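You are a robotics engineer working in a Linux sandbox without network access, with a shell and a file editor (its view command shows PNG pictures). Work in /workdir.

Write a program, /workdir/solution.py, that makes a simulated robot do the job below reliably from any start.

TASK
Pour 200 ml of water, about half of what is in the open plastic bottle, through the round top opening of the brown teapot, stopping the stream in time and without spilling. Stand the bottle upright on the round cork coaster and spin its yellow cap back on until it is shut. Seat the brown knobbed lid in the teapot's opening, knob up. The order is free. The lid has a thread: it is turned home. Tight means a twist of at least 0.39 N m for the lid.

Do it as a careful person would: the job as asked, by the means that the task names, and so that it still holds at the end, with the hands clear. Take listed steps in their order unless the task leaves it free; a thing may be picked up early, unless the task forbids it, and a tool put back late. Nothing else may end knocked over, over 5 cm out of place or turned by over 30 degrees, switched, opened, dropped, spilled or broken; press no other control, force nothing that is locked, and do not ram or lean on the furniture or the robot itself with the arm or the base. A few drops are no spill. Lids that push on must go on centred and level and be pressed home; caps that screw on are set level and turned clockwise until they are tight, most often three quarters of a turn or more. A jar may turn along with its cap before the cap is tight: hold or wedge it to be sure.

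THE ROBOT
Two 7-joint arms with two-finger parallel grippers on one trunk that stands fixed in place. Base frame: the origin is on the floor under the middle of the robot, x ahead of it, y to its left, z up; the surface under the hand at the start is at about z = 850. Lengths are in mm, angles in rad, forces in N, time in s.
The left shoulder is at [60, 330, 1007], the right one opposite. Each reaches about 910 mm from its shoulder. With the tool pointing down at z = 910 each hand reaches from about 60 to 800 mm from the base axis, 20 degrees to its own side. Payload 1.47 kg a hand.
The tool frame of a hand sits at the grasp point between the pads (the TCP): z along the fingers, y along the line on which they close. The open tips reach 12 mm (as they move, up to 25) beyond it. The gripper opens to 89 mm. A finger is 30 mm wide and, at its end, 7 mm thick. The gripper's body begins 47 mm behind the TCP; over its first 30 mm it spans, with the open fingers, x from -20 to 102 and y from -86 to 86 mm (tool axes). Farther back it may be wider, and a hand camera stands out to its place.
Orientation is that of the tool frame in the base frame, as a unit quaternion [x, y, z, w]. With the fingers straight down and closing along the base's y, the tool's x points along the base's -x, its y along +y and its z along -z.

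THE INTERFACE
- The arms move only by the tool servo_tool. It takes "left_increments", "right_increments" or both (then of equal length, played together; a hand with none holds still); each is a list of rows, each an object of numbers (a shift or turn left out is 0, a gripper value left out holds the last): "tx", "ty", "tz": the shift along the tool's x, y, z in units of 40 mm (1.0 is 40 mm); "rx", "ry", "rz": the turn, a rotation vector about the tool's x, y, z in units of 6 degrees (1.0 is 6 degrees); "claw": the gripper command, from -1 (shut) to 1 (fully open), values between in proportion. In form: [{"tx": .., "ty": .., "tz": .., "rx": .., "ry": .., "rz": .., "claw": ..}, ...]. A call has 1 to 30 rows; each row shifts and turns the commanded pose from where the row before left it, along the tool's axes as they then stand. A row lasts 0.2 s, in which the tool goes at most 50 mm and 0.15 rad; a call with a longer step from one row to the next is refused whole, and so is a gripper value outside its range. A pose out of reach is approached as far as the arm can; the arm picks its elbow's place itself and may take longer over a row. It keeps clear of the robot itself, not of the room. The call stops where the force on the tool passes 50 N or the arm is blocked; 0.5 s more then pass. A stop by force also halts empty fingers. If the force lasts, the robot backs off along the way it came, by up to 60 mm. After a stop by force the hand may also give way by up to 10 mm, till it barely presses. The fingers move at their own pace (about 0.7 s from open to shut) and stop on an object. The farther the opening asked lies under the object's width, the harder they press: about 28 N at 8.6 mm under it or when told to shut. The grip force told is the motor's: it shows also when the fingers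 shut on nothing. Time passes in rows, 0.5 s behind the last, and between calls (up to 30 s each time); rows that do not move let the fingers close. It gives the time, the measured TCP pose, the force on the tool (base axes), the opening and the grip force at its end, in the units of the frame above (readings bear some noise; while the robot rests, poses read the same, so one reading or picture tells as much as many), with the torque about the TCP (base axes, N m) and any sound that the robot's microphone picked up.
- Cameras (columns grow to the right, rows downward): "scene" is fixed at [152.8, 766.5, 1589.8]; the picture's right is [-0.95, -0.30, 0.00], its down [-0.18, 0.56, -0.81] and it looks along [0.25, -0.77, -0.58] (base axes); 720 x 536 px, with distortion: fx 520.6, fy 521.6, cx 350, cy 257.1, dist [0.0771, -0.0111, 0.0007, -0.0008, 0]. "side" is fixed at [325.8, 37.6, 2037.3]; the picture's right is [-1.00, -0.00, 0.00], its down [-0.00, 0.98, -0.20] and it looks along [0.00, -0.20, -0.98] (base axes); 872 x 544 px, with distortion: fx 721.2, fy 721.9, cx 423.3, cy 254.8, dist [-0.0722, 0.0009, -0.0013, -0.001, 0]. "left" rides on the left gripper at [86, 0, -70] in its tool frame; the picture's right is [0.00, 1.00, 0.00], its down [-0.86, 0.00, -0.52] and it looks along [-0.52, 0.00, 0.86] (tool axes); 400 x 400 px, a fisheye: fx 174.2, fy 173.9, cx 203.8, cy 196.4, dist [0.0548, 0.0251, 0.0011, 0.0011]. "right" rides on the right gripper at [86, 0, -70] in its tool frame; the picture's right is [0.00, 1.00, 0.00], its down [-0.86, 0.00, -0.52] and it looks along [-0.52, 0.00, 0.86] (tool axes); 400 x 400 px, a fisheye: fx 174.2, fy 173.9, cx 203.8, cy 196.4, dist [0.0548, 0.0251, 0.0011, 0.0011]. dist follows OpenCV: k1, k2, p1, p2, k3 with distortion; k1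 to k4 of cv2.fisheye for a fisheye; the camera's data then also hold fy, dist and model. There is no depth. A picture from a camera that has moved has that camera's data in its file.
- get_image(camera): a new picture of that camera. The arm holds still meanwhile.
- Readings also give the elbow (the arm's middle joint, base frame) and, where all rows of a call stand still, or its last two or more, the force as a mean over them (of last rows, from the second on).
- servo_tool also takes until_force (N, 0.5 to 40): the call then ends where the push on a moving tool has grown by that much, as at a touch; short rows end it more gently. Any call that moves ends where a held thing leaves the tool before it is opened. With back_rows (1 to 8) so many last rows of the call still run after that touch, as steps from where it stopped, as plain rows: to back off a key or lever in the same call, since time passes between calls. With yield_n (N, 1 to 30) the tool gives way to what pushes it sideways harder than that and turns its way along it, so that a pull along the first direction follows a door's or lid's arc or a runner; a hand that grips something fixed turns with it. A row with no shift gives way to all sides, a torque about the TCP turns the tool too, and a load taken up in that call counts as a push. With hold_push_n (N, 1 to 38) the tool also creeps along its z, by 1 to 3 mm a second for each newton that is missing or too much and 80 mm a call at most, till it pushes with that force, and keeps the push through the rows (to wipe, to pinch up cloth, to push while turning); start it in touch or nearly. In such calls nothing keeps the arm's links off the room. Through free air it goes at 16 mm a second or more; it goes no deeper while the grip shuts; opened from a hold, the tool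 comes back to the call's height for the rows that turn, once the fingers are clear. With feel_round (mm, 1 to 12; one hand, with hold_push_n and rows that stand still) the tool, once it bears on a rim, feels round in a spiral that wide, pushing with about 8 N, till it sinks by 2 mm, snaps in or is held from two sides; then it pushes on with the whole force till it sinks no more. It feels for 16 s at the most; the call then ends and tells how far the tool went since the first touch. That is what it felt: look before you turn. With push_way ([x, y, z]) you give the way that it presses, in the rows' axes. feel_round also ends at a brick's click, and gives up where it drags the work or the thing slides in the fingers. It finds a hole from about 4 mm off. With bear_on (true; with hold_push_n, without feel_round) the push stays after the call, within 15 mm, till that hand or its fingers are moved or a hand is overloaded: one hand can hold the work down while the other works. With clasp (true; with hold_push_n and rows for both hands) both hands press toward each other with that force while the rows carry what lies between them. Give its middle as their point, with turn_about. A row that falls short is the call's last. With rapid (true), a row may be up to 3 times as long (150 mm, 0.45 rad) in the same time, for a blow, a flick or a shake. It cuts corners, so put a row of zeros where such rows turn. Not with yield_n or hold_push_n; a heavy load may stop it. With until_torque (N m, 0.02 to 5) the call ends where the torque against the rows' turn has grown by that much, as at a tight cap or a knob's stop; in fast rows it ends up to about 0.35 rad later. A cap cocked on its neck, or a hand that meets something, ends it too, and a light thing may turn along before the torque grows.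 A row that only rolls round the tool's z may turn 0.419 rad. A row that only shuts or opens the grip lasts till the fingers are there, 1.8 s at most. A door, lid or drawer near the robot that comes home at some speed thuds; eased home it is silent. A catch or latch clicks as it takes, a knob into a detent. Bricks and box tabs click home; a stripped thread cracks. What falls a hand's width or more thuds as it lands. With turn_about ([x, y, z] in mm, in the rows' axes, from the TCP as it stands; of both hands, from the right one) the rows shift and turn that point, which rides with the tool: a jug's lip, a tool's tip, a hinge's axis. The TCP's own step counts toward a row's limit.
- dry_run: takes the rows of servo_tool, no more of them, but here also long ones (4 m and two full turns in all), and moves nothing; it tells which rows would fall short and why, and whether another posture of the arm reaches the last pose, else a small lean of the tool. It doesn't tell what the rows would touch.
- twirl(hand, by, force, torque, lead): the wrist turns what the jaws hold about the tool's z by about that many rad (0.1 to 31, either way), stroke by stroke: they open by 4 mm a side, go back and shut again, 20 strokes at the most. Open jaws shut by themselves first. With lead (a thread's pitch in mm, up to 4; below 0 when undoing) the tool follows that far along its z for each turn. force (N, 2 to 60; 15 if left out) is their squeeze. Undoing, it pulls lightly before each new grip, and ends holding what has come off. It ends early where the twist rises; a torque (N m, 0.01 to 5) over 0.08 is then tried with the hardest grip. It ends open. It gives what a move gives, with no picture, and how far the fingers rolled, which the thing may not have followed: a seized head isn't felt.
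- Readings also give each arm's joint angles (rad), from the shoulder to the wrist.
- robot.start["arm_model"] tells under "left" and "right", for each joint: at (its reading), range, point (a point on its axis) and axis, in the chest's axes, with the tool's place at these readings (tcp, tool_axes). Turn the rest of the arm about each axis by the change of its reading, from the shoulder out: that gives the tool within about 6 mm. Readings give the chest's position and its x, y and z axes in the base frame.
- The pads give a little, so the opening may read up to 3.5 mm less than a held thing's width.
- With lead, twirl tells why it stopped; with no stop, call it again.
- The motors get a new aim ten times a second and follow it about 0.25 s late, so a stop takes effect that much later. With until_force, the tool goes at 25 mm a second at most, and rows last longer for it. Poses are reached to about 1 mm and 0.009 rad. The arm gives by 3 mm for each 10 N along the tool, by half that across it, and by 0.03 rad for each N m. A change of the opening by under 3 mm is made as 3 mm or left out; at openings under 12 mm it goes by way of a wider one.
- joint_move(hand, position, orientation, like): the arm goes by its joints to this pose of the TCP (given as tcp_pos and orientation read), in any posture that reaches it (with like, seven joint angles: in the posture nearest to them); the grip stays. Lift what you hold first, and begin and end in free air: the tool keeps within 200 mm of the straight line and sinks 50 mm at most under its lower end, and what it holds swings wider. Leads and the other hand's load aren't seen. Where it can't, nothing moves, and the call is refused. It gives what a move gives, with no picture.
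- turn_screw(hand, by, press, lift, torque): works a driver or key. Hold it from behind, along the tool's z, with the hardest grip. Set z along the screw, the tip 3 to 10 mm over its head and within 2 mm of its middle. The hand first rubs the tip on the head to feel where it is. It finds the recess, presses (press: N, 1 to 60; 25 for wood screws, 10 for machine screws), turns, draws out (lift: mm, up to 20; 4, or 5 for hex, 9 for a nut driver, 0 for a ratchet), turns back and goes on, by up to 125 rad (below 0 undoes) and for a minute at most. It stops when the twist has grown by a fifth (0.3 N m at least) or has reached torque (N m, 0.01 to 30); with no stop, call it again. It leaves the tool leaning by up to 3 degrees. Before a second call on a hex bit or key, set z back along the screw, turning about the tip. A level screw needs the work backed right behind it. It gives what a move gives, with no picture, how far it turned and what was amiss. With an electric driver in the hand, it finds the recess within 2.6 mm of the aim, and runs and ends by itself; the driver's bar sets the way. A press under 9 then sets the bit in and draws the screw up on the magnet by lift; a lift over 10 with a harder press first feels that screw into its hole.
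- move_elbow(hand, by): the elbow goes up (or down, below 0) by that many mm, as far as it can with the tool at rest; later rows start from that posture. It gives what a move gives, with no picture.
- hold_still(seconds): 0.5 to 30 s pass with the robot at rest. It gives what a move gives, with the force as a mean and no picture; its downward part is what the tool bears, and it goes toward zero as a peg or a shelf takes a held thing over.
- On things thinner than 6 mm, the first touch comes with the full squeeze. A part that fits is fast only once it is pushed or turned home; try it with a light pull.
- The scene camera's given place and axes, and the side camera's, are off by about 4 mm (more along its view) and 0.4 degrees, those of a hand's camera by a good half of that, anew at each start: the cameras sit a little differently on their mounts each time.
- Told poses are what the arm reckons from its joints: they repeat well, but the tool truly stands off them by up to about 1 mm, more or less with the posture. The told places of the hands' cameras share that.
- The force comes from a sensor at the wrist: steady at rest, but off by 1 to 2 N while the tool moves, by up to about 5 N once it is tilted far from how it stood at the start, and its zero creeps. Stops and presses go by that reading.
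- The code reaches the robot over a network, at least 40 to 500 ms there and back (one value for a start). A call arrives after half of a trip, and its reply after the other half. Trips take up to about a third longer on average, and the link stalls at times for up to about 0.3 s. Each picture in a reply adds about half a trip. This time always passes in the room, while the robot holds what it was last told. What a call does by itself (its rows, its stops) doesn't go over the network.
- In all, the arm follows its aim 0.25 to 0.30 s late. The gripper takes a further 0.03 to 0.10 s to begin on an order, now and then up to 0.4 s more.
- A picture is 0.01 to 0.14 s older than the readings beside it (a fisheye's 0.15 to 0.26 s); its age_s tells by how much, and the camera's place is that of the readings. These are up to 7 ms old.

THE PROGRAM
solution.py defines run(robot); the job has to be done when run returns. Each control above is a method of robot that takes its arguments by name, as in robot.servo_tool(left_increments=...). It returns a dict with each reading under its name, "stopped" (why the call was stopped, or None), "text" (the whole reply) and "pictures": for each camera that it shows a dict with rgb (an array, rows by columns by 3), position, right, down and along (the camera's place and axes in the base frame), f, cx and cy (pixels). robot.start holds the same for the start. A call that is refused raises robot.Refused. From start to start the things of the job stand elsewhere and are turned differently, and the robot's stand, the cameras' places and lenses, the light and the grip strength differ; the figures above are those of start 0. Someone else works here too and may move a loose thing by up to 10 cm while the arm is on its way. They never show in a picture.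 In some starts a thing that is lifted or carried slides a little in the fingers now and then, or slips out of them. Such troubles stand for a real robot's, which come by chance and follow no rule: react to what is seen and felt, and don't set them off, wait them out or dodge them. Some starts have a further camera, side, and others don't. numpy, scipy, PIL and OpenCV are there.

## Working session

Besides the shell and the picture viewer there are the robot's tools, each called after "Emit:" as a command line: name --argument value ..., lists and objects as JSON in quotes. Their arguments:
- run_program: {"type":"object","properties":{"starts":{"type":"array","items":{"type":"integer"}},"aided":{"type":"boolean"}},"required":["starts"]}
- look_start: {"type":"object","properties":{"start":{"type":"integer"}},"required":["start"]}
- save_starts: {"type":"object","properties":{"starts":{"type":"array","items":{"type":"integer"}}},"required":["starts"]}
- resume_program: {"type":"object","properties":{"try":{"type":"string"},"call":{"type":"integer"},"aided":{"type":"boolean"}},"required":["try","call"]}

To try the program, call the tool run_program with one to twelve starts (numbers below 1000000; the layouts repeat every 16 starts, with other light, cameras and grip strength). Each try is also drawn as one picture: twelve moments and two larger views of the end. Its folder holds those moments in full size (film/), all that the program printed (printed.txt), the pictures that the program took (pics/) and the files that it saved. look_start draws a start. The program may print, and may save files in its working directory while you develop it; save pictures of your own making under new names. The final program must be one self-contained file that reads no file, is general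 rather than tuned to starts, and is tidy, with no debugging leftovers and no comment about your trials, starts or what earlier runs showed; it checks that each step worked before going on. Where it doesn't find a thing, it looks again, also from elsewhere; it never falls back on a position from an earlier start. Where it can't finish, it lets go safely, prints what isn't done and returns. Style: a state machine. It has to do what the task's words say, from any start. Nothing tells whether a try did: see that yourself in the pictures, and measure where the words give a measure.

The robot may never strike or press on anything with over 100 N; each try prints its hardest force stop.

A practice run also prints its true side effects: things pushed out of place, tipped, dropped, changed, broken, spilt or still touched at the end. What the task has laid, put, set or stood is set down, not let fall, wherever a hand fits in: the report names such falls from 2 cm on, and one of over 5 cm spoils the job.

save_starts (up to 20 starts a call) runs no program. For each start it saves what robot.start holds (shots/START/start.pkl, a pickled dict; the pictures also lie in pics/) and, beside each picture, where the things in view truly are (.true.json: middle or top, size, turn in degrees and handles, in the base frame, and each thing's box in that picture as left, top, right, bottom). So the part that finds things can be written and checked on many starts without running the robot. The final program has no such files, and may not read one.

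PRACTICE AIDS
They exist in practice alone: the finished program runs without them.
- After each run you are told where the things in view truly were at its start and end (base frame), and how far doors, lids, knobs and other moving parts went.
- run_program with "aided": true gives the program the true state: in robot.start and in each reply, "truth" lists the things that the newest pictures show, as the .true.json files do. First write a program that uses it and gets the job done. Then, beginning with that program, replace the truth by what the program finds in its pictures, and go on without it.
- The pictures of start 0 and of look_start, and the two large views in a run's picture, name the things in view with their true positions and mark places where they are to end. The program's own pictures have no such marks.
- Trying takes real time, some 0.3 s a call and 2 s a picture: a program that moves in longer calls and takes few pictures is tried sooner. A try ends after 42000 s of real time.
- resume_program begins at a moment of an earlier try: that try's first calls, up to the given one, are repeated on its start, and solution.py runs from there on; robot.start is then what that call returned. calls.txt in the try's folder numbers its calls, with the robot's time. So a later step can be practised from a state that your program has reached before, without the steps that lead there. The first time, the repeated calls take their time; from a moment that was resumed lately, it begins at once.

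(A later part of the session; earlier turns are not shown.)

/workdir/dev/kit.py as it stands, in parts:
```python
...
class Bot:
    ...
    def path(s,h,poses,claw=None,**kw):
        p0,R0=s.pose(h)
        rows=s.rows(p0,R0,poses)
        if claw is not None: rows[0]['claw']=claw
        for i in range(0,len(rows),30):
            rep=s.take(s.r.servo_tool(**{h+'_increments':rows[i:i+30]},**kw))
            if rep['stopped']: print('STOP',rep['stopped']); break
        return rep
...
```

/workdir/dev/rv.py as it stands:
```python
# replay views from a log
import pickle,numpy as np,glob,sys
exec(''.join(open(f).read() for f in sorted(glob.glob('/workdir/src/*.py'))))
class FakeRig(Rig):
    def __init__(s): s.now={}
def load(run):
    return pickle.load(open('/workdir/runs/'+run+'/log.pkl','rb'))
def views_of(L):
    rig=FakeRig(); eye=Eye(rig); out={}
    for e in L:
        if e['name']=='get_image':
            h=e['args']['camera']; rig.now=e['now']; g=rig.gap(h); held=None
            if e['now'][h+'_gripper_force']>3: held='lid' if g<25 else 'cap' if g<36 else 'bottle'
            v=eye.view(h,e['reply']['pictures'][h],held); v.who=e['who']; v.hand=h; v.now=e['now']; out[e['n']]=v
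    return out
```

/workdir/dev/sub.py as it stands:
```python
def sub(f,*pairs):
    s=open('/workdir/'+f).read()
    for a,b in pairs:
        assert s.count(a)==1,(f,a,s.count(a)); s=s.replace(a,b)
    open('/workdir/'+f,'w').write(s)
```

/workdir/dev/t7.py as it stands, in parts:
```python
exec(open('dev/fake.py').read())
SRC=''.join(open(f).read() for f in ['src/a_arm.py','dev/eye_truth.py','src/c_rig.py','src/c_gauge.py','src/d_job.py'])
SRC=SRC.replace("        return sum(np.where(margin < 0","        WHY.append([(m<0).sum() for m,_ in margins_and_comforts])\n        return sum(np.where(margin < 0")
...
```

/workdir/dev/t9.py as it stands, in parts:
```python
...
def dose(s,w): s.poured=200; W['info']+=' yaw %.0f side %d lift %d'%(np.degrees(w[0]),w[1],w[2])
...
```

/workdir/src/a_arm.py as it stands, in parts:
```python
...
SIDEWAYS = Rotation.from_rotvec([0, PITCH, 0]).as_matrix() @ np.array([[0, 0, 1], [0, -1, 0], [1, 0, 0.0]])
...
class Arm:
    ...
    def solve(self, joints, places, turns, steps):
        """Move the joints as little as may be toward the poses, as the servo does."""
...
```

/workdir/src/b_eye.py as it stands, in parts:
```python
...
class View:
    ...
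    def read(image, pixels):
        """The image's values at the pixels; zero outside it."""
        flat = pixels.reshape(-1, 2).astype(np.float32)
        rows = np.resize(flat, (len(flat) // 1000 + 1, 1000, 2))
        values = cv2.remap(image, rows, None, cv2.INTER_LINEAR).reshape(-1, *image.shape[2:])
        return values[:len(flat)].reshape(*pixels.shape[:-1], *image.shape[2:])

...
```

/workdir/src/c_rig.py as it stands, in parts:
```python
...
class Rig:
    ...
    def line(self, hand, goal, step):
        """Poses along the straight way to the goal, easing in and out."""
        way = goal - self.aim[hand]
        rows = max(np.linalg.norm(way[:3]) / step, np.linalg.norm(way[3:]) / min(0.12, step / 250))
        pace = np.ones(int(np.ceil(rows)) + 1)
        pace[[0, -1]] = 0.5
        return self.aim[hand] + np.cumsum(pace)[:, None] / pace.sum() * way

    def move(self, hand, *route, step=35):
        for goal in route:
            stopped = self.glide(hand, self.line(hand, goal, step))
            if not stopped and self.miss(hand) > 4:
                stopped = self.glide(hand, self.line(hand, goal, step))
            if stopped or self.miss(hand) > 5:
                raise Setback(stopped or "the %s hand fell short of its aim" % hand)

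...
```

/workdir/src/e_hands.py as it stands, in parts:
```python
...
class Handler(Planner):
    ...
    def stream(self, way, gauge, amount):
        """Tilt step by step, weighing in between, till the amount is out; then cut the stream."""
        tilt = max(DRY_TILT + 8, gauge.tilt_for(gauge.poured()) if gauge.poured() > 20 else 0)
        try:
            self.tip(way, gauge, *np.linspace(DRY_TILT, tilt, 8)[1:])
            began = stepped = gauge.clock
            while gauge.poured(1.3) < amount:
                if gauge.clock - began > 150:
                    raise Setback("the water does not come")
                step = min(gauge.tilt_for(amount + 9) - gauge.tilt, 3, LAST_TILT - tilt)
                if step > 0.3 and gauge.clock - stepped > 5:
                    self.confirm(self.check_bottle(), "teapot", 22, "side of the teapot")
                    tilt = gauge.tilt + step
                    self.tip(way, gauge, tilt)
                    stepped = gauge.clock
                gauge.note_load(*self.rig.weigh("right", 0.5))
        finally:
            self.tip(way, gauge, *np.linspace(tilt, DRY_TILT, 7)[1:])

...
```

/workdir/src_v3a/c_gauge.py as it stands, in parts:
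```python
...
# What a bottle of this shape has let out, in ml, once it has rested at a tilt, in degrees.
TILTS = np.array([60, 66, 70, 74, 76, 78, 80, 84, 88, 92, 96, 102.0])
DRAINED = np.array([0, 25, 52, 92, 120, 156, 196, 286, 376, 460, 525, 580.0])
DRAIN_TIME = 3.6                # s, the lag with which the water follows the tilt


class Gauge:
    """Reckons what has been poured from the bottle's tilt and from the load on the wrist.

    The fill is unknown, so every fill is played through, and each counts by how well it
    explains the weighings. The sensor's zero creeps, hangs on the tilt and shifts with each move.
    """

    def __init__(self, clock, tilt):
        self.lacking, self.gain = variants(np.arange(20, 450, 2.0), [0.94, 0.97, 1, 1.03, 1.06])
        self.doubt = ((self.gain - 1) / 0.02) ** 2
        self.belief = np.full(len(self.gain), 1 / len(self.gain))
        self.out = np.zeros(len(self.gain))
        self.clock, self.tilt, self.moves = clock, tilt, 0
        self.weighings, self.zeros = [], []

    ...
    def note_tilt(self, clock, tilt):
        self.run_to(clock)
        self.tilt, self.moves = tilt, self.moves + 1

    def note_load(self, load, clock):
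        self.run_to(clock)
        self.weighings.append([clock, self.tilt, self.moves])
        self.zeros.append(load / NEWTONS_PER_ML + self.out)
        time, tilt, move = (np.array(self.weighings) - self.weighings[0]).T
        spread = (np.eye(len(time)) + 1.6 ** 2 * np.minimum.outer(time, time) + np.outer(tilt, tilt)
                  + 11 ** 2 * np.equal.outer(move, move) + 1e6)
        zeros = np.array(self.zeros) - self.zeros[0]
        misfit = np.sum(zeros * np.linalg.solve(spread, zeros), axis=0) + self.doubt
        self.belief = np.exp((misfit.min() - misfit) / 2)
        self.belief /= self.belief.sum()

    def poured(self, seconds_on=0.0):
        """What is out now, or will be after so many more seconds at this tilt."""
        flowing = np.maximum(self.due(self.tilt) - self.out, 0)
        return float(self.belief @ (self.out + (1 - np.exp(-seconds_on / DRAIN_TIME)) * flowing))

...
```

Emit:
run_program --starts '[1,14,2,3,5,6,7,9,10,12,13,15]'

```text
start 1: the program ran to its end; ended at 125 s after 108 calls; force stops 0; side effects: spilled 192 ml or g; water bottle is still touched; something was spilt; picture: runs/024_start1/film.png
truly, at the start (base frame, mm): water bottle middle [479.0, -7.0, 956.0], turned 112.0 degrees; teapot middle [516.0, -204.0, 909.0], turned -176.0 degrees; coaster middle [236.0, 340.0, 853.0], turned -137.0 degrees; teapot lid middle [254.0, -292.0, 870.0], turned 2.0 degrees; lid middle [280.0, -50.0, 856.0], turned -90.0 degrees; stapled receipt bundle middle [341.0, -430.0, 865.0], turned -95.0 degrees; rubber stamp middle [480.0, 100.0, 889.0], turned -80.0 degrees; front blue clip middle [226.0, -493.0, 905.0], turned to 160.0 degrees (shut 0.0, open 160.0); clear plastic box middle [338.0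, -497.0, 891.0], turned -92.0 degrees
truly, at the end (base frame, mm): water bottle middle [415.0, 12.0, 1160.0], turned 141.0 degrees; teapot middle [516.0, -204.0, 909.0], turned -176.0 degrees; coaster middle [236.0, 340.0, 853.0], turned -137.0 degrees; teapot lid middle [254.0, -292.0, 870.0], turned 2.0 degrees; rubber stamp middle [480.0, 100.0, 889.0], turned -80.0 degrees; lid middle [280.0, -50.0, 856.0], turned -90.0 degrees; binder clip middle [600.0, 70.0, 858.0], turned -60.0 degrees; voucher card middle [618.0, -50.0, 850.0], turned -87.0 degrees; ink pad middle [530.0, 250.0, 858.0], turned -90.0 degrees; pen middle [670.0, 140.0, 855.0], turned -20.0 degrees
truly, parts that move: front blue clip turns from 0 (shut) to 160 (open) degrees: 160 at the start, 160 to 160 on the way, 160 at the end; printer feed button slides from 0 (shut) to 3 (open) mm: -0 at the start, -0 to -0 on the way, -0 at the end; back blue clip turns from 0 (shut) to 160 (open) degrees: 160 at the start, 160 to 160 on the way, 160 at the end
estimate 202 top tilt 87.3 grip 109 lean 0 t 125

start 14: the program ran to its end; ended at 122 s after 109 calls; force stops 0; side effects: spilled 210 ml or g; water bottle is still touched; something was spilt; picture: runs/024_start14/film.png
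truly, at the start (base frame, mm): water bottle middle [291.0, 78.0, 956.0], turned 11.0 degrees; teapot middle [417.0, -186.0, 909.0], turned 97.0 degrees; coaster middle [254.0, 392.0, 853.0], turned 20.0 degrees; teapot lid middle [272.0, -257.0, 870.0], turned 96.0 degrees; rubber stamp middle [480.0, 100.0, 889.0], turned -80.0 degrees; ink pad middle [530.0, 250.0, 858.0], turned -90.0 degrees; lid middle [280.0, -50.0, 856.0], turned -90.0 degrees
truly, at the end (base frame, mm): water bottle middle [414.0, -49.0, 1160.0], turned -50.0 degrees; teapot middle [417.0, -186.0, 909.0], turned 97.0 degrees; coaster middle [254.0, 392.0, 853.0], turned 20.0 degrees; teapot lid middle [272.0, -257.0, 870.0], turned 96.0 degrees; rubber stamp middle [480.0, 100.0, 889.0], turned -80.0 degrees; lid middle [280.0, -50.0, 856.0], turned -90.0 degrees; binder clip middle [600.0, 70.0, 858.0], turned -60.0 degrees; voucher card middle [618.0, -50.0, 850.0], turned -87.0 degrees; ink pad middle [530.0, 250.0, 858.0], turned -90.0 degrees; pen middle [670.0, 140.0, 855.0], turned -20.0 degrees
truly, parts that move: printer feed button slides from 0 (shut) to 3 (open) mm: -0 at the start, -0 to -0 on the way, -0 at the end
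estimate 199 top tilt 88.6 grip 109 lean 0 t 122

start 2: the program ran to its end; ended at 120 s after 106 calls; force stops 0; side effects: spilled 184 ml or g; water bottle is still touched; something was spilt; picture: runs/024_start2/film.png
truly, at the start (base frame, mm): water bottle middle [256.0, 122.0, 956.0], turned -62.0 degrees; teapot middle [421.0, -190.0, 909.0], turned 13.0 degrees; coaster middle [346.0, 436.0, 853.0], turned 30.0 degrees; teapot lid middle [201.0, -32.0, 870.0], turned 174.0 degrees; rubber stamp middle [480.0, 150.0, 889.0], turned -80.0 degrees; lid middle [280.0, 0.0, 856.0], turned -90.0 degrees; ink pad middle [530.0, 300.0, 858.0], turned -90.0 degrees
truly, at the end (base frame, mm): water bottle middle [415.0, -55.0, 1160.0], turned -102.0 degrees; teapot middle [421.0, -190.0, 909.0], turned 13.0 degrees; coaster middle [346.0, 436.0, 853.0], turned 30.0 degrees; teapot lid middle [201.0, -32.0, 870.0], turned 174.0 degrees; lid middle [280.0, 0.0, 856.0], turned -90.0 degrees; rubber stamp middle [480.0, 150.0, 889.0], turned -80.0 degrees; voucher card middle [618.0, 0.0, 850.0], turned -87.0 degrees; binder clip middle [600.0, 120.0, 858.0], turned -60.0 degrees; stapled receipt bundle middle [341.0, -380.0, 865.0], turned -95.0 degrees
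truly, parts that move: back blue clip turns from 0 (shut) to 160 (open) degrees: 160 at the start, 160 to 160 on the way, 160 at the end
estimate 197 top tilt 87.2 grip 109 lean 0 t 120

start 3: the program ran to its end; ended at 113 s after 101 calls; force stops 0; side effects: spilled 178 ml or g; water bottle is still touched; something was spilt; picture: runs/024_start3/film.png
truly, at the start (base frame, mm): water bottle middle [360.0, 66.0, 956.0], turned 87.0 degrees; teapot middle [536.0, -224.0, 909.0], turned -84.0 degrees; coaster middle [320.0, 372.0, 853.0], turned 7.0 degrees; teapot lid middle [281.0, -252.0, 870.0], turned 148.0 degrees; lid middle [330.0, -100.0, 856.0], turned -90.0 degrees; rubber stamp middle [530.0, 50.0, 889.0], turned -80.0 degrees; ink pad middle [580.0, 200.0, 858.0], turned -90.0 degrees
truly, at the end (base frame, mm): water bottle middle [410.0, -16.0, 1160.0], turned 87.0 degrees; teapot middle [536.0, -224.0, 909.0], turned -84.0 degrees; coaster middle [320.0, 372.0, 853.0], turned 7.0 degrees; teapot lid middle [281.0, -252.0, 870.0], turned 148.0 degrees; rubber stamp middle [530.0, 50.0, 889.0], turned -80.0 degrees; lid middle [330.0, -100.0, 856.0], turned -90.0 degrees; binder clip middle [650.0, 20.0, 858.0], turned -60.0 degrees; ink pad middle [580.0, 200.0, 858.0], turned -90.0 degrees; voucher card middle [668.0, -100.0, 850.0], turned -87.0 degrees; pen middle [720.0, 90.0, 855.0], turned -20.0 degrees
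truly, parts that move: printer feed button slides from 0 (shut) to 3 (open) mm: -0 at the start, -0 to -0 on the way, -0 at the end
estimate 196 top tilt 87.5 grip 109 lean 0 t 113

start 5: the program ran to its end; ended at 137 s after 100 calls; force stops 0; side effects: spilled 193 ml or g; water bottle is still touched; something was spilt; picture: runs/024_start5/film.png
truly, at the start (base frame, mm): water bottle middle [184.0, 67.0, 956.0], turned 13.0 degrees; teapot middle [623.0, -326.0, 909.0], turned -90.0 degrees; coaster middle [283.0, 195.0, 853.0], turned 29.0 degrees; teapot lid middle [267.0, -339.0, 870.0], turned 8.0 degrees; rubber stamp middle [480.0, 50.0, 889.0], turned -80.0 degrees; lid middle [280.0, -100.0, 856.0], turned -90.0 degrees; ink pad middle [530.0, 200.0, 858.0], turned -90.0 degrees; binder clip middle [600.0, 20.0, 858.0], turned -60.0 degrees
truly, at the end (base frame, mm): water bottle middle [430.0, -85.0, 1160.0], turned 4.0 degrees; teapot middle [623.0, -326.0, 909.0], turned -90.0 degrees; coaster middle [283.0, 195.0, 853.0], turned 29.0 degrees; teapot lid middle [267.0, -339.0, 870.0], turned 8.0 degrees; rubber stamp middle [480.0, 50.0, 889.0], turned -80.0 degrees; lid middle [280.0, -100.0, 856.0], turned -90.0 degrees; binder clip middle [600.0, 20.0, 858.0], turned -60.0 degrees; voucher card middle [618.0, -100.0, 850.0], turned -87.0 degrees; pen middle [670.0, 90.0, 855.0], turned -20.0 degrees; ink pad middle [530.0, 200.0, 858.0], turned -90.0 degrees; calculator middle [750.0, -40.0, 860.0], turned -82.0 degrees
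truly, parts that move: printer feed button slides from 0 (shut) to 3 (open) mm: -0 at the start, -0 to -0 on the way, -0 at the end
estimate 199 top tilt 88.0 grip 109 lean 0 t 137

start 6: the program ran to its end; ended at 137 s after 108 calls; force stops 0; side effects: spilled 206 ml or g; water bottle is still touched; something was spilt; picture: runs/024_start6/film.png
truly, at the start (base frame, mm): water bottle middle [268.0, 100.0, 956.0], turned -171.0 degrees; teapot middle [687.0, -234.0, 909.0], turned 176.0 degrees; coaster middle [256.0, 236.0, 853.0], turned -26.0 degrees; teapot lid middle [367.0, -213.0, 870.0], turned -83.0 degrees; rubber stamp middle [530.0, 100.0, 889.0], turned -80.0 degrees; lid middle [330.0, -50.0, 856.0], turned -90.0 degrees; ink pad middle [580.0, 250.0, 858.0], turned -90.0 degrees
truly, at the end (base frame, mm): water bottle middle [423.0, -74.0, 1160.0], turned -171.0 degrees; teapot middle [687.0, -234.0, 909.0], turned 176.0 degrees; coaster middle [256.0, 236.0, 853.0], turned -26.0 degrees; teapot lid middle [367.0, -213.0, 870.0], turned -83.0 degrees; lid middle [330.0, -50.0, 856.0], turned -90.0 degrees; rubber stamp middle [530.0, 100.0, 889.0], turned -80.0 degrees; voucher card middle [668.0, -50.0, 850.0], turned -87.0 degrees; binder clip middle [650.0, 70.0, 858.0], turned -60.0 degrees
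truly, parts that move: back blue clip turns from 0 (shut) to 160 (open) degrees: 160 at the start, 160 to 160 on the way, 160 at the end
estimate 202 top tilt 88.3 grip 109 lean 0 t 137

start 7: the program ran to its end; ended at 135 s after 107 calls; force stops 0; side effects: spilled 206 ml or g; water bottle is still touched; something was spilt; picture: runs/024_start7/film.png
truly, at the start (base frame, mm): water bottle middle [347.0, 101.0, 956.0], turned -60.0 degrees; teapot middle [471.0, -179.0, 909.0], turned -108.0 degrees; coaster middle [203.0, 336.0, 853.0], turned 108.0 degrees; teapot lid middle [206.0, -71.0, 870.0], turned 179.0 degrees; lid middle [280.0, -50.0, 856.0], turned -90.0 degrees; rubber stamp middle [480.0, 100.0, 889.0], turned -80.0 degrees
truly, at the end (base frame, mm): water bottle middle [410.0, -10.0, 1160.0], turned -51.0 degrees; teapot middle [471.0, -179.0, 909.0], turned -108.0 degrees; coaster middle [203.0, 336.0, 853.0], turned 108.0 degrees; teapot lid middle [206.0, -71.0, 870.0], turned 179.0 degrees; rubber stamp middle [480.0, 100.0, 889.0], turned -80.0 degrees; lid middle [280.0, -50.0, 856.0], turned -90.0 degrees; binder clip middle [600.0, 70.0, 858.0], turned -60.0 degrees; voucher card middle [618.0, -50.0, 850.0], turned -87.0 degrees; ink pad middle [530.0, 250.0, 858.0], turned -90.0 degrees; pen middle [670.0, 140.0, 855.0], turned -20.0 degrees
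truly, parts that move: printer feed button slides from 0 (shut) to 3 (open) mm: -0 at the start, -0 to -0 on the way, -0 at the end
estimate 204 top tilt 88.3 grip 109 lean 0 t 135

start 9: the program ran to its end; ended at 121 s after 103 calls; force stops 0; side effects: spilled 181 ml or g; water bottle is still touched; something was spilt; picture: runs/024_start9/film.png
truly, at the start (base frame, mm): water bottle middle [336.0, 24.0, 956.0], turned 116.0 degrees; teapot middle [493.0, -180.0, 909.0], turned -94.0 degrees; coaster middle [315.0, 209.0, 853.0], turned -65.0 degrees; teapot lid middle [195.0, -245.0, 870.0], turned -83.0 degrees; rubber stamp middle [480.0, 100.0, 889.0], turned -80.0 degrees; lid middle [280.0, -50.0, 856.0], turned -90.0 degrees; binder clip middle [600.0, 70.0, 858.0], turned -60.0 degrees; ink pad middle [530.0, 250.0, 858.0], turned -90.0 degrees; voucher card middle [618.0, -50.0, 850.0], turned -87.0 degrees
truly, at the end (base frame, mm): water bottle middle [442.0, -99.0, 1161.0], turned 58.0 degrees; teapot middle [493.0, -180.0, 909.0], turned -94.0 degrees; coaster middle [315.0, 209.0, 853.0], turned -65.0 degrees; teapot lid middle [195.0, -245.0, 870.0], turned -83.0 degrees; lid middle [280.0, -50.0, 856.0], turned -90.0 degrees; rubber stamp middle [480.0, 100.0, 889.0], turned -80.0 degrees; voucher card middle [618.0, -50.0, 850.0], turned -87.0 degrees; binder clip middle [600.0, 70.0, 858.0], turned -60.0 degrees; pen middle [670.0, 140.0, 855.0], turned -20.0 degrees
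truly, parts that move: printer feed button slides from 0 (shut) to 3 (open) mm: -0 at the start, -0 to -0 on the way, -0 at the end; back blue clip turns from 0 (shut) to 160 (open) degrees: 160 at the start, 160 to 160 on the way, 160 at the end
estimate 197 top tilt 87.1 grip 109 lean 0 t 121

start 10: the program ran to its end; ended at 126 s after 112 calls; force stops 0; side effects: spilled 203 ml or g; water bottle is still touched; something was spilt; picture: runs/024_start10/film.png
truly, at the start (base frame, mm): water bottle middle [199.0, 225.0, 956.0], turned 166.0 degrees; teapot middle [539.0, -192.0, 909.0], turned 178.0 degrees; coaster middle [341.0, 153.0, 853.0], turned 49.0 degrees; teapot lid middle [339.0, -184.0, 870.0], turned 29.0 degrees; lid middle [280.0, -50.0, 856.0], turned -90.0 degrees; rubber stamp middle [480.0, 100.0, 889.0], turned -80.0 degrees; ink pad middle [530.0, 250.0, 858.0], turned -90.0 degrees; binder clip middle [600.0, 70.0, 858.0], turned -60.0 degrees; voucher card middle [618.0, -50.0, 850.0], turned -87.0 degrees
truly, at the end (base frame, mm): water bottle middle [412.0, -16.0, 1154.0], turned 105.0 degrees; teapot middle [539.0, -192.0, 909.0], turned 178.0 degrees; coaster middle [341.0, 153.0, 853.0], turned 49.0 degrees; teapot lid middle [339.0, -184.0, 870.0], turned 29.0 degrees; rubber stamp middle [480.0, 100.0, 889.0], turned -80.0 degrees; lid middle [280.0, -50.0, 856.0], turned -90.0 degrees; binder clip middle [600.0, 70.0, 858.0], turned -60.0 degrees; voucher card middle [618.0, -50.0, 850.0], turned -87.0 degrees; ink pad middle [530.0, 250.0, 858.0], turned -90.0 degrees; pen middle [670.0, 140.0, 855.0], turned -20.0 degrees
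truly, parts that move: printer feed button slides from 0 (shut) to 3 (open) mm: -0 at the start, -0 to -0 on the way, -0 at the end
estimate 205 top tilt 88.0 grip 112 lean 0 t 126

start 12: the program ran to its end; ended at 124 s after 106 calls; force stops 0; side effects: spilled 181 ml or g; water bottle is still touched; something was spilt; picture: runs/024_start12/film.png
truly, at the start (base frame, mm): water bottle middle [496.0, -10.0, 956.0], turned -6.0 degrees; teapot middle [661.0, -180.0, 909.0], turned 2.0 degrees; coaster middle [381.0, 287.0, 853.0], turned 174.0 degrees; teapot lid middle [259.0, -188.0, 870.0], turned -79.0 degrees
truly, at the end (base frame, mm): water bottle middle [494.0, -127.0, 1160.0], turned -6.0 degrees; teapot middle [661.0, -180.0, 909.0], turned 2.0 degrees; coaster middle [381.0, 287.0, 853.0], turned 174.0 degrees; teapot lid middle [259.0, -188.0, 870.0], turned -79.0 degrees; lid middle [330.0, -50.0, 856.0], turned -90.0 degrees; rubber stamp middle [530.0, 100.0, 889.0], turned -80.0 degrees; voucher card middle [668.0, -50.0, 850.0], turned -87.0 degrees; binder clip middle [650.0, 70.0, 858.0], turned -60.0 degrees; stapled receipt bundle middle [391.0, -430.0, 865.0], turned -95.0 degrees
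truly, parts that move: printer feed button slides from 0 (shut) to 3 (open) mm: -0 at the start, -0 to -0 on the way, -0 at the end; back blue clip turns from 0 (shut) to 160 (open) degrees: 160 at the start, 160 to 160 on the way, 160 at the end; front blue clip turns from 0 (shut) to 160 (open) degrees: 160 at the start, 160 to 160 on the way, 160 at the end
estimate 202 top tilt 87.0 grip 109 lean 0 t 124

start 13: the program ran to its end; ended at 142 s after 105 calls; force stops 0; side effects: spilled 206 ml or g; water bottle is still touched; something was spilt; picture: runs/024_start13/film.png
truly, at the start (base frame, mm): water bottle middle [376.0, -83.0, 956.0], turned -166.0 degrees; teapot middle [593.0, -244.0, 909.0], turned -162.0 degrees; coaster middle [348.0, 208.0, 853.0], turned 111.0 degrees; teapot lid middle [233.0, -197.0, 870.0], turned 173.0 degrees; lid middle [280.0, -50.0, 856.0], turned -90.0 degrees; rubber stamp middle [480.0, 100.0, 889.0], turned -80.0 degrees; binder clip middle [600.0, 70.0, 858.0], turned -60.0 degrees; ink pad middle [530.0, 250.0, 858.0], turned -90.0 degrees; voucher card middle [618.0, -50.0, 850.0], turned -87.0 degrees
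truly, at the end (base frame, mm): water bottle middle [409.0, -19.0, 1160.0], turned -165.0 degrees; teapot middle [593.0, -244.0, 909.0], turned -162.0 degrees; coaster middle [348.0, 208.0, 853.0], turned 111.0 degrees; teapot lid middle [233.0, -197.0, 870.0], turned 173.0 degrees; rubber stamp middle [480.0, 100.0, 889.0], turned -80.0 degrees; lid middle [280.0, -50.0, 856.0], turned -90.0 degrees; binder clip middle [600.0, 70.0, 858.0], turned -60.0 degrees; voucher card middle [618.0, -50.0, 850.0], turned -87.0 degrees; ink pad middle [530.0, 250.0, 858.0], turned -90.0 degrees; pen middle [670.0, 140.0, 855.0], turned -20.0 degrees
truly, parts that move: back blue clip turns from 0 (shut) to 160 (open) degrees: 160 at the start, 160 to 160 on the way, 160 at the end; front blue clip turns from 0 (shut) to 160 (open) degrees: 160 at the start, 160 to 160 on the way, 160 at the end; printer feed button slides from 0 (shut) to 3 (open) mm: -0 at the start, -0 to -0 on the way, -0 at the end
estimate 208 top tilt 88.0 grip 109 lean 0 t 142

start 15: the program ran to its end; ended at 133 s after 112 calls; force stops 0; side effects: spilled 204 ml or g; water bottle is still touched; something was spilt; picture: runs/024_start15/film.png
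truly, at the start (base frame, mm): water bottle middle [378.0, -2.0, 956.0], turned -94.0 degrees; teapot middle [624.0, -252.0, 909.0], turned 23.0 degrees; coaster middle [253.0, 302.0, 853.0], turned 139.0 degrees; teapot lid middle [285.0, -251.0, 870.0], turned -6.0 degrees; rubber stamp middle [480.0, 100.0, 889.0], turned -80.0 degrees; lid middle [280.0, -50.0, 856.0], turned -90.0 degrees; ink pad middle [530.0, 250.0, 858.0], turned -90.0 degrees; binder clip middle [600.0, 70.0, 858.0], turned -60.0 degrees
truly, at the end (base frame, mm): water bottle middle [412.0, 2.0, 1159.0], turned -104.0 degrees; teapot middle [624.0, -252.0, 909.0], turned 23.0 degrees; coaster middle [253.0, 302.0, 853.0], turned 139.0 degrees; teapot lid middle [285.0, -251.0, 870.0], turned -6.0 degrees; rubber stamp middle [480.0, 100.0, 889.0], turned -80.0 degrees; lid middle [280.0, -50.0, 856.0], turned -90.0 degrees; binder clip middle [600.0, 70.0, 858.0], turned -60.0 degrees; voucher card middle [618.0, -50.0, 850.0], turned -87.0 degrees; ink pad middle [530.0, 250.0, 858.0], turned -90.0 degrees; pen middle [670.0, 140.0, 855.0], turned -20.0 degrees
truly, parts that move: back blue clip turns from 0 (shut) to 160 (open) degrees: 160 at the start, 160 to 160 on the way, 160 at the end; front blue clip turns from 0 (shut) to 160 (open) degrees: 160 at the start, 160 to 160 on the way, 160 at the end; printer feed button slides from 0 (shut) to 3 (open) mm: -0 at the start, -0 to -0 on the way, -0 at the end
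estimate 200 top tilt 88.1 grip 109 lean 0 t 133
```

```bash
cd /workdir && cat > dev/g5.py <<'E'
exec(open('/workdir/dev/rv.py').read())
np.set_printoptions(suppress=True,linewidth=200)
TRUE={1:192,14:210,2:184,3:178,5:193,6:206,7:206,9:181,10:203,12:181,13:206,15:204}
def events(run):
    ev=[]
    for e in load(run):
        if e['who'].endswith('/tip'):
            t=np.degrees(np.arccos((Rotation.from_quat(e['now']['right_orientation']).as_matrix()@SIDEWAYS[2])[2])); ev.append(('t',e['now']['clock']-.15-.2*len(e['args']['right_increments']),t,e))
        elif e['who'].endswith('/weigh'): ev.append(('w',e['reply']['clock']-e['args']['seconds']/2,-e['reply']['right_mean force'][2],e))
    return ev
if __name__=='__main__':
  for s,T in TRUE.items():
    ev=events('024_start%d'%s); g=Gauge(ev[0][1],64)
    for k,t,v,e in ev:
        g.note_tilt(t,v) if k=='t' else g.note_load(v,t)
    m=g.gain==1
    w=np.array([v/.00981 for k,t,v,e in ev if k=='w' and 'at_rest' in e['who']]); ts=[t for k,t,v,e in ev if k=='w' and 'at_rest' in e['who']]
    print(s,'true',T,'est %.0f'%g.poured(),'true lacking %.0f'%np.interp(-T,-g.out[m],g.lacking[m]),'rest diff %.0f'%(w[:8].mean()-w[-8:].mean()),'dt %.0f'%(ts[-4]-ts[4]),(w[:8]-w[:8].mean()).round(),(w[-8:]+T-w[:8].mean()).round())
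  print(ev[1][3]['reply']['text'])
E
python3 dev/g5.py
```

```text
1 true 192 est 202 true lacking 165 rest diff 205 dt 62 [ 14.   6.   2. -13.  -5. -11.  -5.  11.] [  5. -24. -19.  -5. -13. -14. -21. -17.]
14 true 210 est 199 true lacking 169 rest diff 200 dt 62 [ 32.   4.  -4. -27.  -2. -12.   5.   5.] [ 25.  -8.  15.  39.  32. -17.  -9.  -1.]
2 true 184 est 197 true lacking 168 rest diff 179 dt 59 [-6. -8.  5. -6.  5. -1. 11. -1.] [ 2.  3. 22. 10.  7. -5.  5. -5.]
3 true 178 est 196 true lacking 166 rest diff 169 dt 53 [ -3.   5.   0.  -9.   9.  -6.  14. -11.] [24.  1. 16. -0.  4. -2.  5. 22.]
5 true 193 est 199 true lacking 170 rest diff 191 dt 64 [ 29.   6.  -9.  -7.  -4.   2.  -9. -10.] [  1.  -5.   9. -32.  32. -22.  27.   7.]
6 true 206 est 202 true lacking 169 rest diff 202 dt 69 [11.  4.  2. -7. -8.  1.  1. -3.] [ 9. 10.  7. -6.  8.  5.  8. -6.]
7 true 206 est 204 true lacking 167 rest diff 206 dt 67 [ 26. -10.  -8.   5. -12.   1.  -2.  -1.] [  3.  -3.  15.   0.   6. -19.  -1.   0.]
9 true 181 est 197 true lacking 164 rest diff 178 dt 57 [  9. -11.  13.  -6.  -8. -10.   4.   9.] [-3. -7.  8.  1.  5.  4.  5.  8.]
10 true 203 est 205 true lacking 165 rest diff 199 dt 64 [  0.  -5.  16.   7.  -5.   1. -15.   0.] [  9. -23.  11.   2.   2.   2.   4.  24.]
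12 true 181 est 202 true lacking 169 rest diff 191 dt 60 [-17.   8. -13.  -8.  10.  -0.  18.   3.] [-16. -18. -23. -17.  -6.  12. -16.   0.]
13 true 206 est 208 true lacking 167 rest diff 219 dt 71 [-16.  14. -18.  -6.  12.   8.  -4.  11.] [  7. -25. -22.   8. -13. -29.  -3. -26.]
15 true 204 est 200 true lacking 166 rest diff 181 dt 69 [ -4.   7.   8.   6. -15.   8.  -4.  -5.] [28. 19. 15.  6. 32. 27. 24. 34.]
clock: 45.2
left_tcp_pos: [260.0, 520.2, 1289.8]
left_orientation: [0.867, 0.499, -0.002, -0.001]
left_force: [-0.1, -0.2, 0.0]
left_mean force: [-0.14, -0.18, -0.05]
left_moment: [0.03, -0.01, 0.0]
left_finger_gap: 88.7
left_gripper_force: 0.1
left_joint angles: [0.279, -0.503, -0.534, 1.405, -0.3, 2.161, 0.677]
left_elbow: [-30.0, 384.1, 1285.9]
right_tcp_pos: [411.6, -5.4, 1073.3]
right_orientation: [0.719, 0.174, 0.15, -0.656]
right_force: [0.2, 0.0, -5.5]
right_mean force: [0.22, 0.04, -5.5]
right_moment: [0.22, -0.07, -0.02]
right_finger_gap: 56.3
right_gripper_force: 16.2
right_joint angles: [1.33, -0.361, -0.953, 2.459, 1.527, 1.023, -1.166]
right_elbow: [83.9, -413.0, 1292.2]
chest position: [-0.0, 0.0, 1007.1]
chest axes: [[1.0, 0.0, -0.0001], [0.0, 1.0, 0.0], [0.0001, 0.0, 1.0]]
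head pan, tilt: [-0.005, 0.925]
```

```bash
cd /workdir && cat > dev/g6.py <<'E'
__name__='x'; exec(open('/workdir/dev/g5.py').read())
from scipy.optimize import minimize
D=[]
im=np.full((900,1500,3),255,np.uint8)
for i,(s,T) in enumerate(TRUE.items()):
    ev=events('024_start%d'%s); g=Gauge(ev[0][1],64)
    for k,t,v,e in ev: g.note_tilt(t,v) if k=='t' else g.note_load(v,t)
    m=np.flatnonzero(g.gain==1); k=m[np.abs(g.out[m]-T).argmin()]
    Z=np.array(g.zeros); A=np.array(g.weighings)-g.weighings[0]; D.append((A,Z,k,g.out.copy(),T,g.lacking,g.gain))
    z=Z[:,k]-Z[:8,k].mean(); x0,y0=i%3*500+10,i//3*225+112
    cv2.line(im,(x0,y0),(x0+480,y0),(200,200,200)); cv2.putText(im,str(s),(x0,y0-90),0,.6,(0,0,0))
    for a,zz in zip(A,z):
        cv2.circle(im,(int(x0+a[0]*5.5),int(y0-zz*1.5)),3,(255,0,0) if a[2]%2 else (0,0,255),-1); cv2.circle(im,(int(x0+a[0]*5.5),int(y0+100-a[1]*2)),1,(0,150,0),-1)
cv2.imwrite('v/a.png',im); pickle.dump(D,open('dev/gauge.pkl','wb'))
E
python3 dev/g6.py
```

```text
(no output)
```

View /workdir/v/a.png

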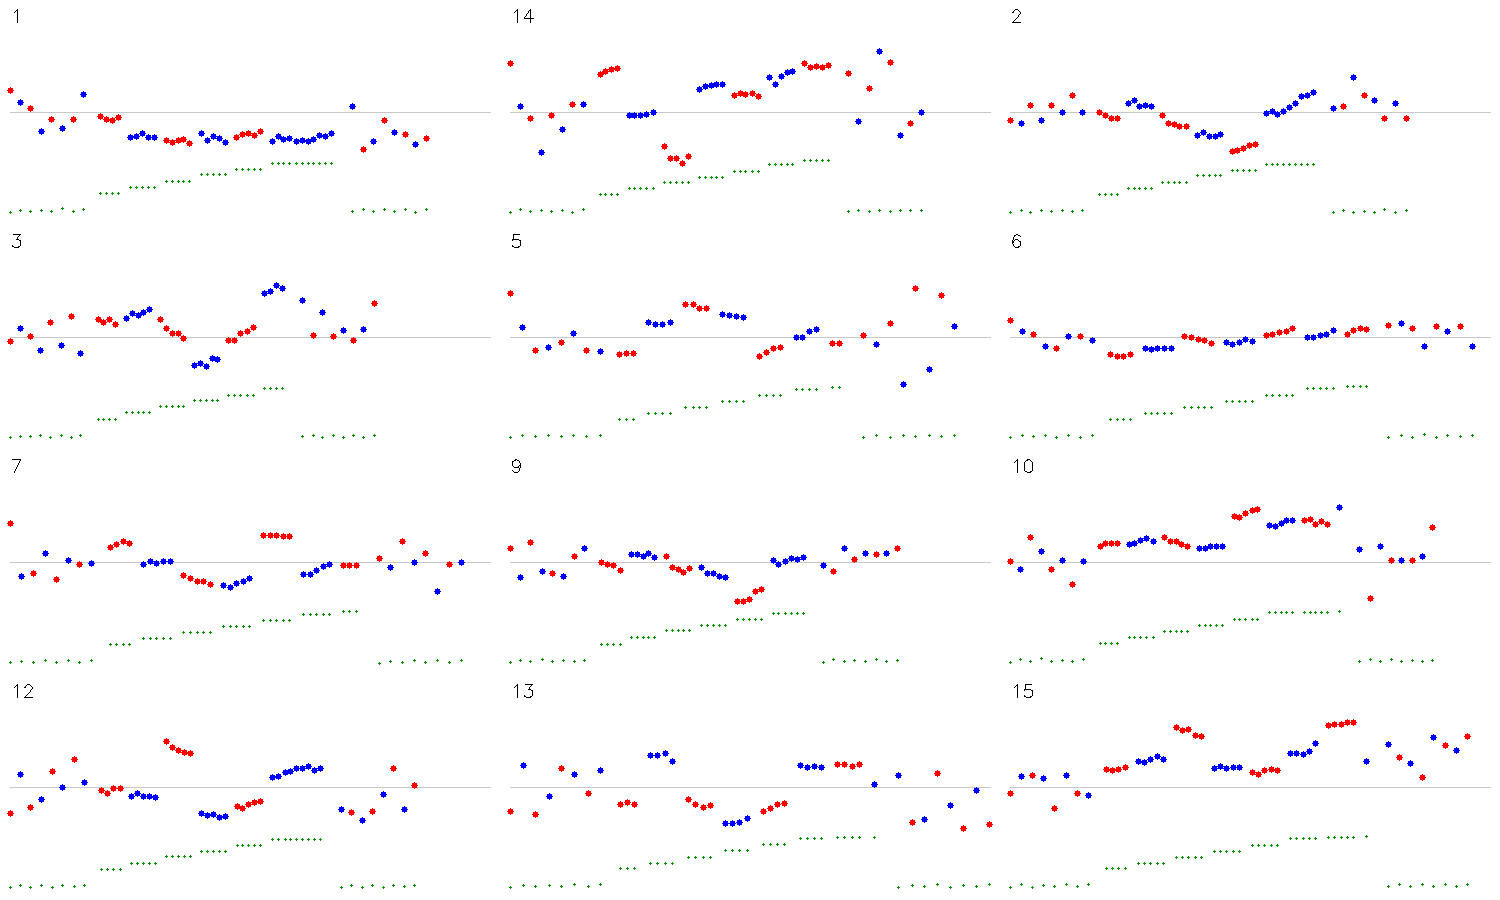

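```bash
cd /workdir && cat > dev/g7.py <<'E'
__name__='x'; exec(open('/workdir/dev/g5.py').read())
from scipy.optimize import least_squares, minimize
import os
if not os.path.exists('dev/ev.pkl'):
    EV=[([e[:3] for e in events('024_start%d'%s)],T,'024_%d'%s) for s,T in TRUE.items()]
    for r in sorted(os.listdir('runs')):
        if r[:3] in('016','018','023'): EV.append(([e[:3] for e in events(r)],None,r))
    pickle.dump(EV,open('dev/ev.pkl','wb'))
EV=pickle.load(open('dev/ev.pkl','rb'))
KN=[72,75,78,81,84,87,92]
def play(ev,due,tau,pw=1,off=0):
    out=0;clock=ev[0][1];tilt=64;mv=0;A=[];Z=[]
    for k,t,v in ev:
        dt=max(t-clock,0); clock=max(t,clock); d=np.interp(tilt,KN,due,left=-200)+off
        for _ in range(3):
            ex=max(d-out,0); out+=ex*(1-np.exp(-dt/3/tau*(ex/40+1e-6)**(pw-1)))
        if k=='t': tilt=v; mv+=1
        else: A.append([t,tilt,mv]); Z.append(v/.00981+out)
    return np.array(A)-A[0],np.array(Z)-np.mean(Z),out
def cov(A,h):
    t,tl,mv=A.T; return h[0]**2*np.eye(len(t))+h[1]**2*np.minimum.outer(t,t)+h[2]**2*np.outer(tl,tl)+h[3]**2*np.equal.outer(mv,mv)+1e5
h=np.array([1,1.6,1,11]); p=np.array([-100,-40,15,75,130,190,290,3.6,1])
for free in (0,1):
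  for it in range(2):
    Ls=[np.linalg.inv(np.linalg.cholesky(cov(play(ev,p[:7],3.6)[0],h))) for ev,_,_ in EV]
    def res(p):
        r=[]
        for (ev,T,_),L in zip(EV,Ls):
            A,Z,o=play(ev,p[:7],p[7],p[8]); r+=list(L@Z)
            if T: r.append((o-T)/2)
        return np.array(r+[(p[0]+100)/5,(p[1]+40)/20,(p[6]-292)/3,(p[8]-1)*(1 if free else 1e4)])
    s=least_squares(res,p,loss='soft_l1',f_scale=2.5); p=s.x
    AZ=[play(ev,p[:7],p[7],p[8]) for ev,_,_ in EV]
    def nll(lh): return sum(Z@np.linalg.solve(C,Z)+np.linalg.slogdet(C)[1] for A,Z,_ in AZ for C in [cov(A,np.exp(lh))])/2
    m=minimize(nll,np.log(h),method='Nelder-Mead',options=dict(xatol=.02,fatol=.05)); h=np.exp(m.x)
  print(p.round(2),h.round(2),'nll %.0f'%m.fun,'totals',[round(a[2]-e[1]) for a,e in zip(AZ,EV) if e[1]],'others',[round(a[2]) for a,e in zip(AZ,EV) if not e[1]])
  o=[]
  for ev,T,n in EV:
    offs=np.arange(-30,31,2.); C=np.linalg.inv(cov(play(ev,p[:7],3.6)[0],h)); mis=np.array([Z@C@Z for f in offs for Z in [play(ev,p[:7],p[7],p[8],f)[1]]]); w=np.exp((mis.min()-mis)/2); o.append(w@offs/w.sum())
  print('fill offsets',np.round(o),'sd %.1f'%np.std(o))
E
OMP_NUM_THREADS=1 python3 dev/g7.py
```

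```text
[-100.     -6.74   10.12   56.62  115.55  183.66  292.74    3.      1.  ] [ 1.    1.46  1.   11.78] nll 3168 totals [-4, 3, 1, 2, 3, 1, 0, -2, -4, 1, -2, -2] others [205, 214, 205, 230, 200, 192, 197, 213, 219, 194, 207, 203, 184, 201, 199, 209, 206, 198]
fill offsets [ -3.   2.   4.   3.  -4.  -6.  -0.   4.  -3.   5.   7.  -5.   3.   4.  12.  -9.  -2.  -8.  -7.  -5. -20.  14. -12.  -2.  -0. -11.  15.  -2.   5.   3.] sd 7.5
[-100.    -11.29   11.07   58.99  118.49  187.39  293.44    3.39    1.17] [ 1.    1.46  1.   11.78] nll 3168 totals [-2, 2, 1, 1, 3, 1, -1, -2, -3, 2, -2, -2] others [204, 213, 205, 229, 201, 191, 197, 212, 219, 194, 206, 202, 184, 201, 199, 209, 205, 198]
fill offsets [ -1.  -0.   4.   6.  -3.  -5.   0.   6.  -2.   7.   6.  -4.   3.   4.  11.  -8.  -1.  -7.  -7.  -5. -19.  13. -12.  -1.   1. -10.  16.  -2.   7.   1.] sd 7.4
```

```bash
cd /workdir && cat > /tmp/e4.py <<'E'
exec(open('/workdir/dev/sub.py').read())
sub('src/c_gauge.py',
('''TILTS = np.array([60, 66, 70, 74, 76, 78, 80, 84, 88, 92, 96, 102.0])
DRAINED = np.array([0, 25, 52, 92, 120, 156, 196, 286, 376, 460, 525, 580.0])
DRAIN_TIME = 3.6                # s, the lag with which the water follows the tilt
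''','''TILTS = np.array([58, 66, 70, 75, 78, 81, 84, 87, 92, 96, 102.0])
DRAINED = np.array([0, 35, 62, 114, 150, 197, 256, 324, 433, 505, 570.0])
DRAIN_TIME = 3.0                # s, the lag with which the water follows the tilt
LIKELY_LACK = 140.0             # ml, what that bottle lacks when it holds twice the dose
'''),
('''    The fill is unknown, so every fill is played through, and each counts by how well it
    explains the weighings. The sensor's zero creeps, hangs on the tilt and shifts with each move.
''','''    The fill is not sure, so every fill is played through, and each counts by how likely it is and
    how well it explains the weighings. The sensor's zero creeps, hangs on the tilt and shifts
    with each move.
'''),
('''[0.94, 0.97, 1, 1.03, 1.06])
        self.doubt = ((self.gain - 1) / 0.02) ** 2
''','''[0.97, 0.985, 1, 1.015, 1.03])
        self.doubt = ((self.gain - 1) / 0.012) ** 2 + 3 * np.log1p(((self.lacking - LIKELY_LACK) / 6) ** 2)
'''),
("1.6 ** 2 * np.minimum.outer(time, time) + np.outer(tilt, tilt)\n                  + 11 ** 2","1.5 ** 2 * np.minimum.outer(time, time) + 0.7 ** 2 * np.outer(tilt, tilt)\n                  + 12 ** 2"))
E
python3 /tmp/e4.py; sed -i 's/^h=np.array(\[1,1.6,1,11\])/h=np.array([.7,1.6,.6,11])/; s/for free in (0,1)/for free in (0,)/' dev/g7.py; OMP_NUM_THREADS=1 python3 dev/g7.py
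cat > dev/g8.py <<'E'
# closed-loop dosing against the fitted bottle and sensor model
exec(open('/workdir/dev/rv.py').read())
class Sim(Handler):
    def __init__(s,off,seed):
        s.r=np.random.default_rng(seed); s.rig=s; s.now={'clock':0.}; s.off=off; s.out=0; s.tilt=64; s.walk=0; s.shift=0; s.k=s.r.normal(0,.5); s.poured=0; s.lat=s.r.uniform(.4,1); s.n=0
    def go(s,dt):
        s.out+=max(np.interp(s.tilt,TILTS,DRAINED)-LIKELY_LACK+s.off-s.out,0)*(1-np.exp(-dt/3)); s.now['clock']+=dt; s.walk+=s.r.normal(0,1.5*dt**.5)
    def weigh(s,h,sec):
        s.go(s.lat+sec/2); o=((400-s.out+s.walk+s.shift+s.k*s.tilt+s.r.normal(0,.8))*.00981,s.now['clock']); s.go(sec/2); return o
    def tip(s,way,g,*tilts):
        s.go(s.lat); e=s.r.normal(0,.25); s.n+=len(tilts)==7
        for t in tilts: s.tilt=t+e; s.go(.2)
        s.go(.25); s.shift=s.r.normal(0,12); g.note_tilt(s.now['clock']-.15-.2*len(tilts),s.tilt)
    def confirm(s,*a): pass
    def check_bottle(s): s.go(1)
for name,f in (('usual',lambda r:r.normal(0,2)),('+-20',lambda r:r.uniform(-20,20)),('+-40',lambda r:r.uniform(-40,40)),('+-90',lambda r:r.uniform(-90,90))):
    r=np.random.default_rng(0); o=[]
    for k in range(70):
        s=Sim(f(r),k); s.dose(None); o.append((s.out-200,s.now['clock'],s.n))
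    e,t,n=np.array(o).T; print(name,'mean %.1f sd %.1f min %.0f max %.0f  t %.0f pours %.2f'%(e.mean(),e.std(),e.min(),e.max(),t.mean(),n.mean()))
E
OMP_NUM_THREADS=1 python3 dev/g8.py
```

```text
[-100.     -8.04   10.06   56.45  115.5   183.7   292.77    3.01    1.  ] [ 0.86  1.56  0.38 11.81] nll 3156 totals [-4, 3, 1, 2, 3, 1, 0, -2, -4, 1, -2, -2] others [205, 214, 205, 230, 200, 192, 197, 213, 219, 194, 207, 203, 184, 201, 199, 209, 206, 198]
fill offsets [ -2.   2.   4.   4.  -5.  -6.  -0.   4.  -4.   5.   6.  -6.   4.   5.  13. -11.  -2.  -8.  -7.  -5. -20.  14. -13.  -3.  -0. -10.  14.  -3.   5.   1.] sd 7.7
usual mean 2.5 sd 3.9 min -7 max 13  t 90 pours 1.00
+-20 mean 1.9 sd 7.4 min -15 max 15  t 90 pours 1.00
+-40 mean 1.9 sd 9.1 min -21 max 25  t 91 pours 1.01
+-90 mean 2.3 sd 8.2 min -16 max 23  t 90 pours 1.00
```

```bash
cd /workdir && python3 - <<'E'
exec(open('/workdir/dev/sub.py').read())
sub('src/c_gauge.py',("0.7 ** 2","0.5 ** 2"))
sub('src/e_hands.py',("gauge.poured(1.3)","gauge.poured(1.5)"))
E
cat src/*.py dev/logwrap.py dev/x7.py > solution.py; python3 -c "import solution"
```

```text
(no output)
```

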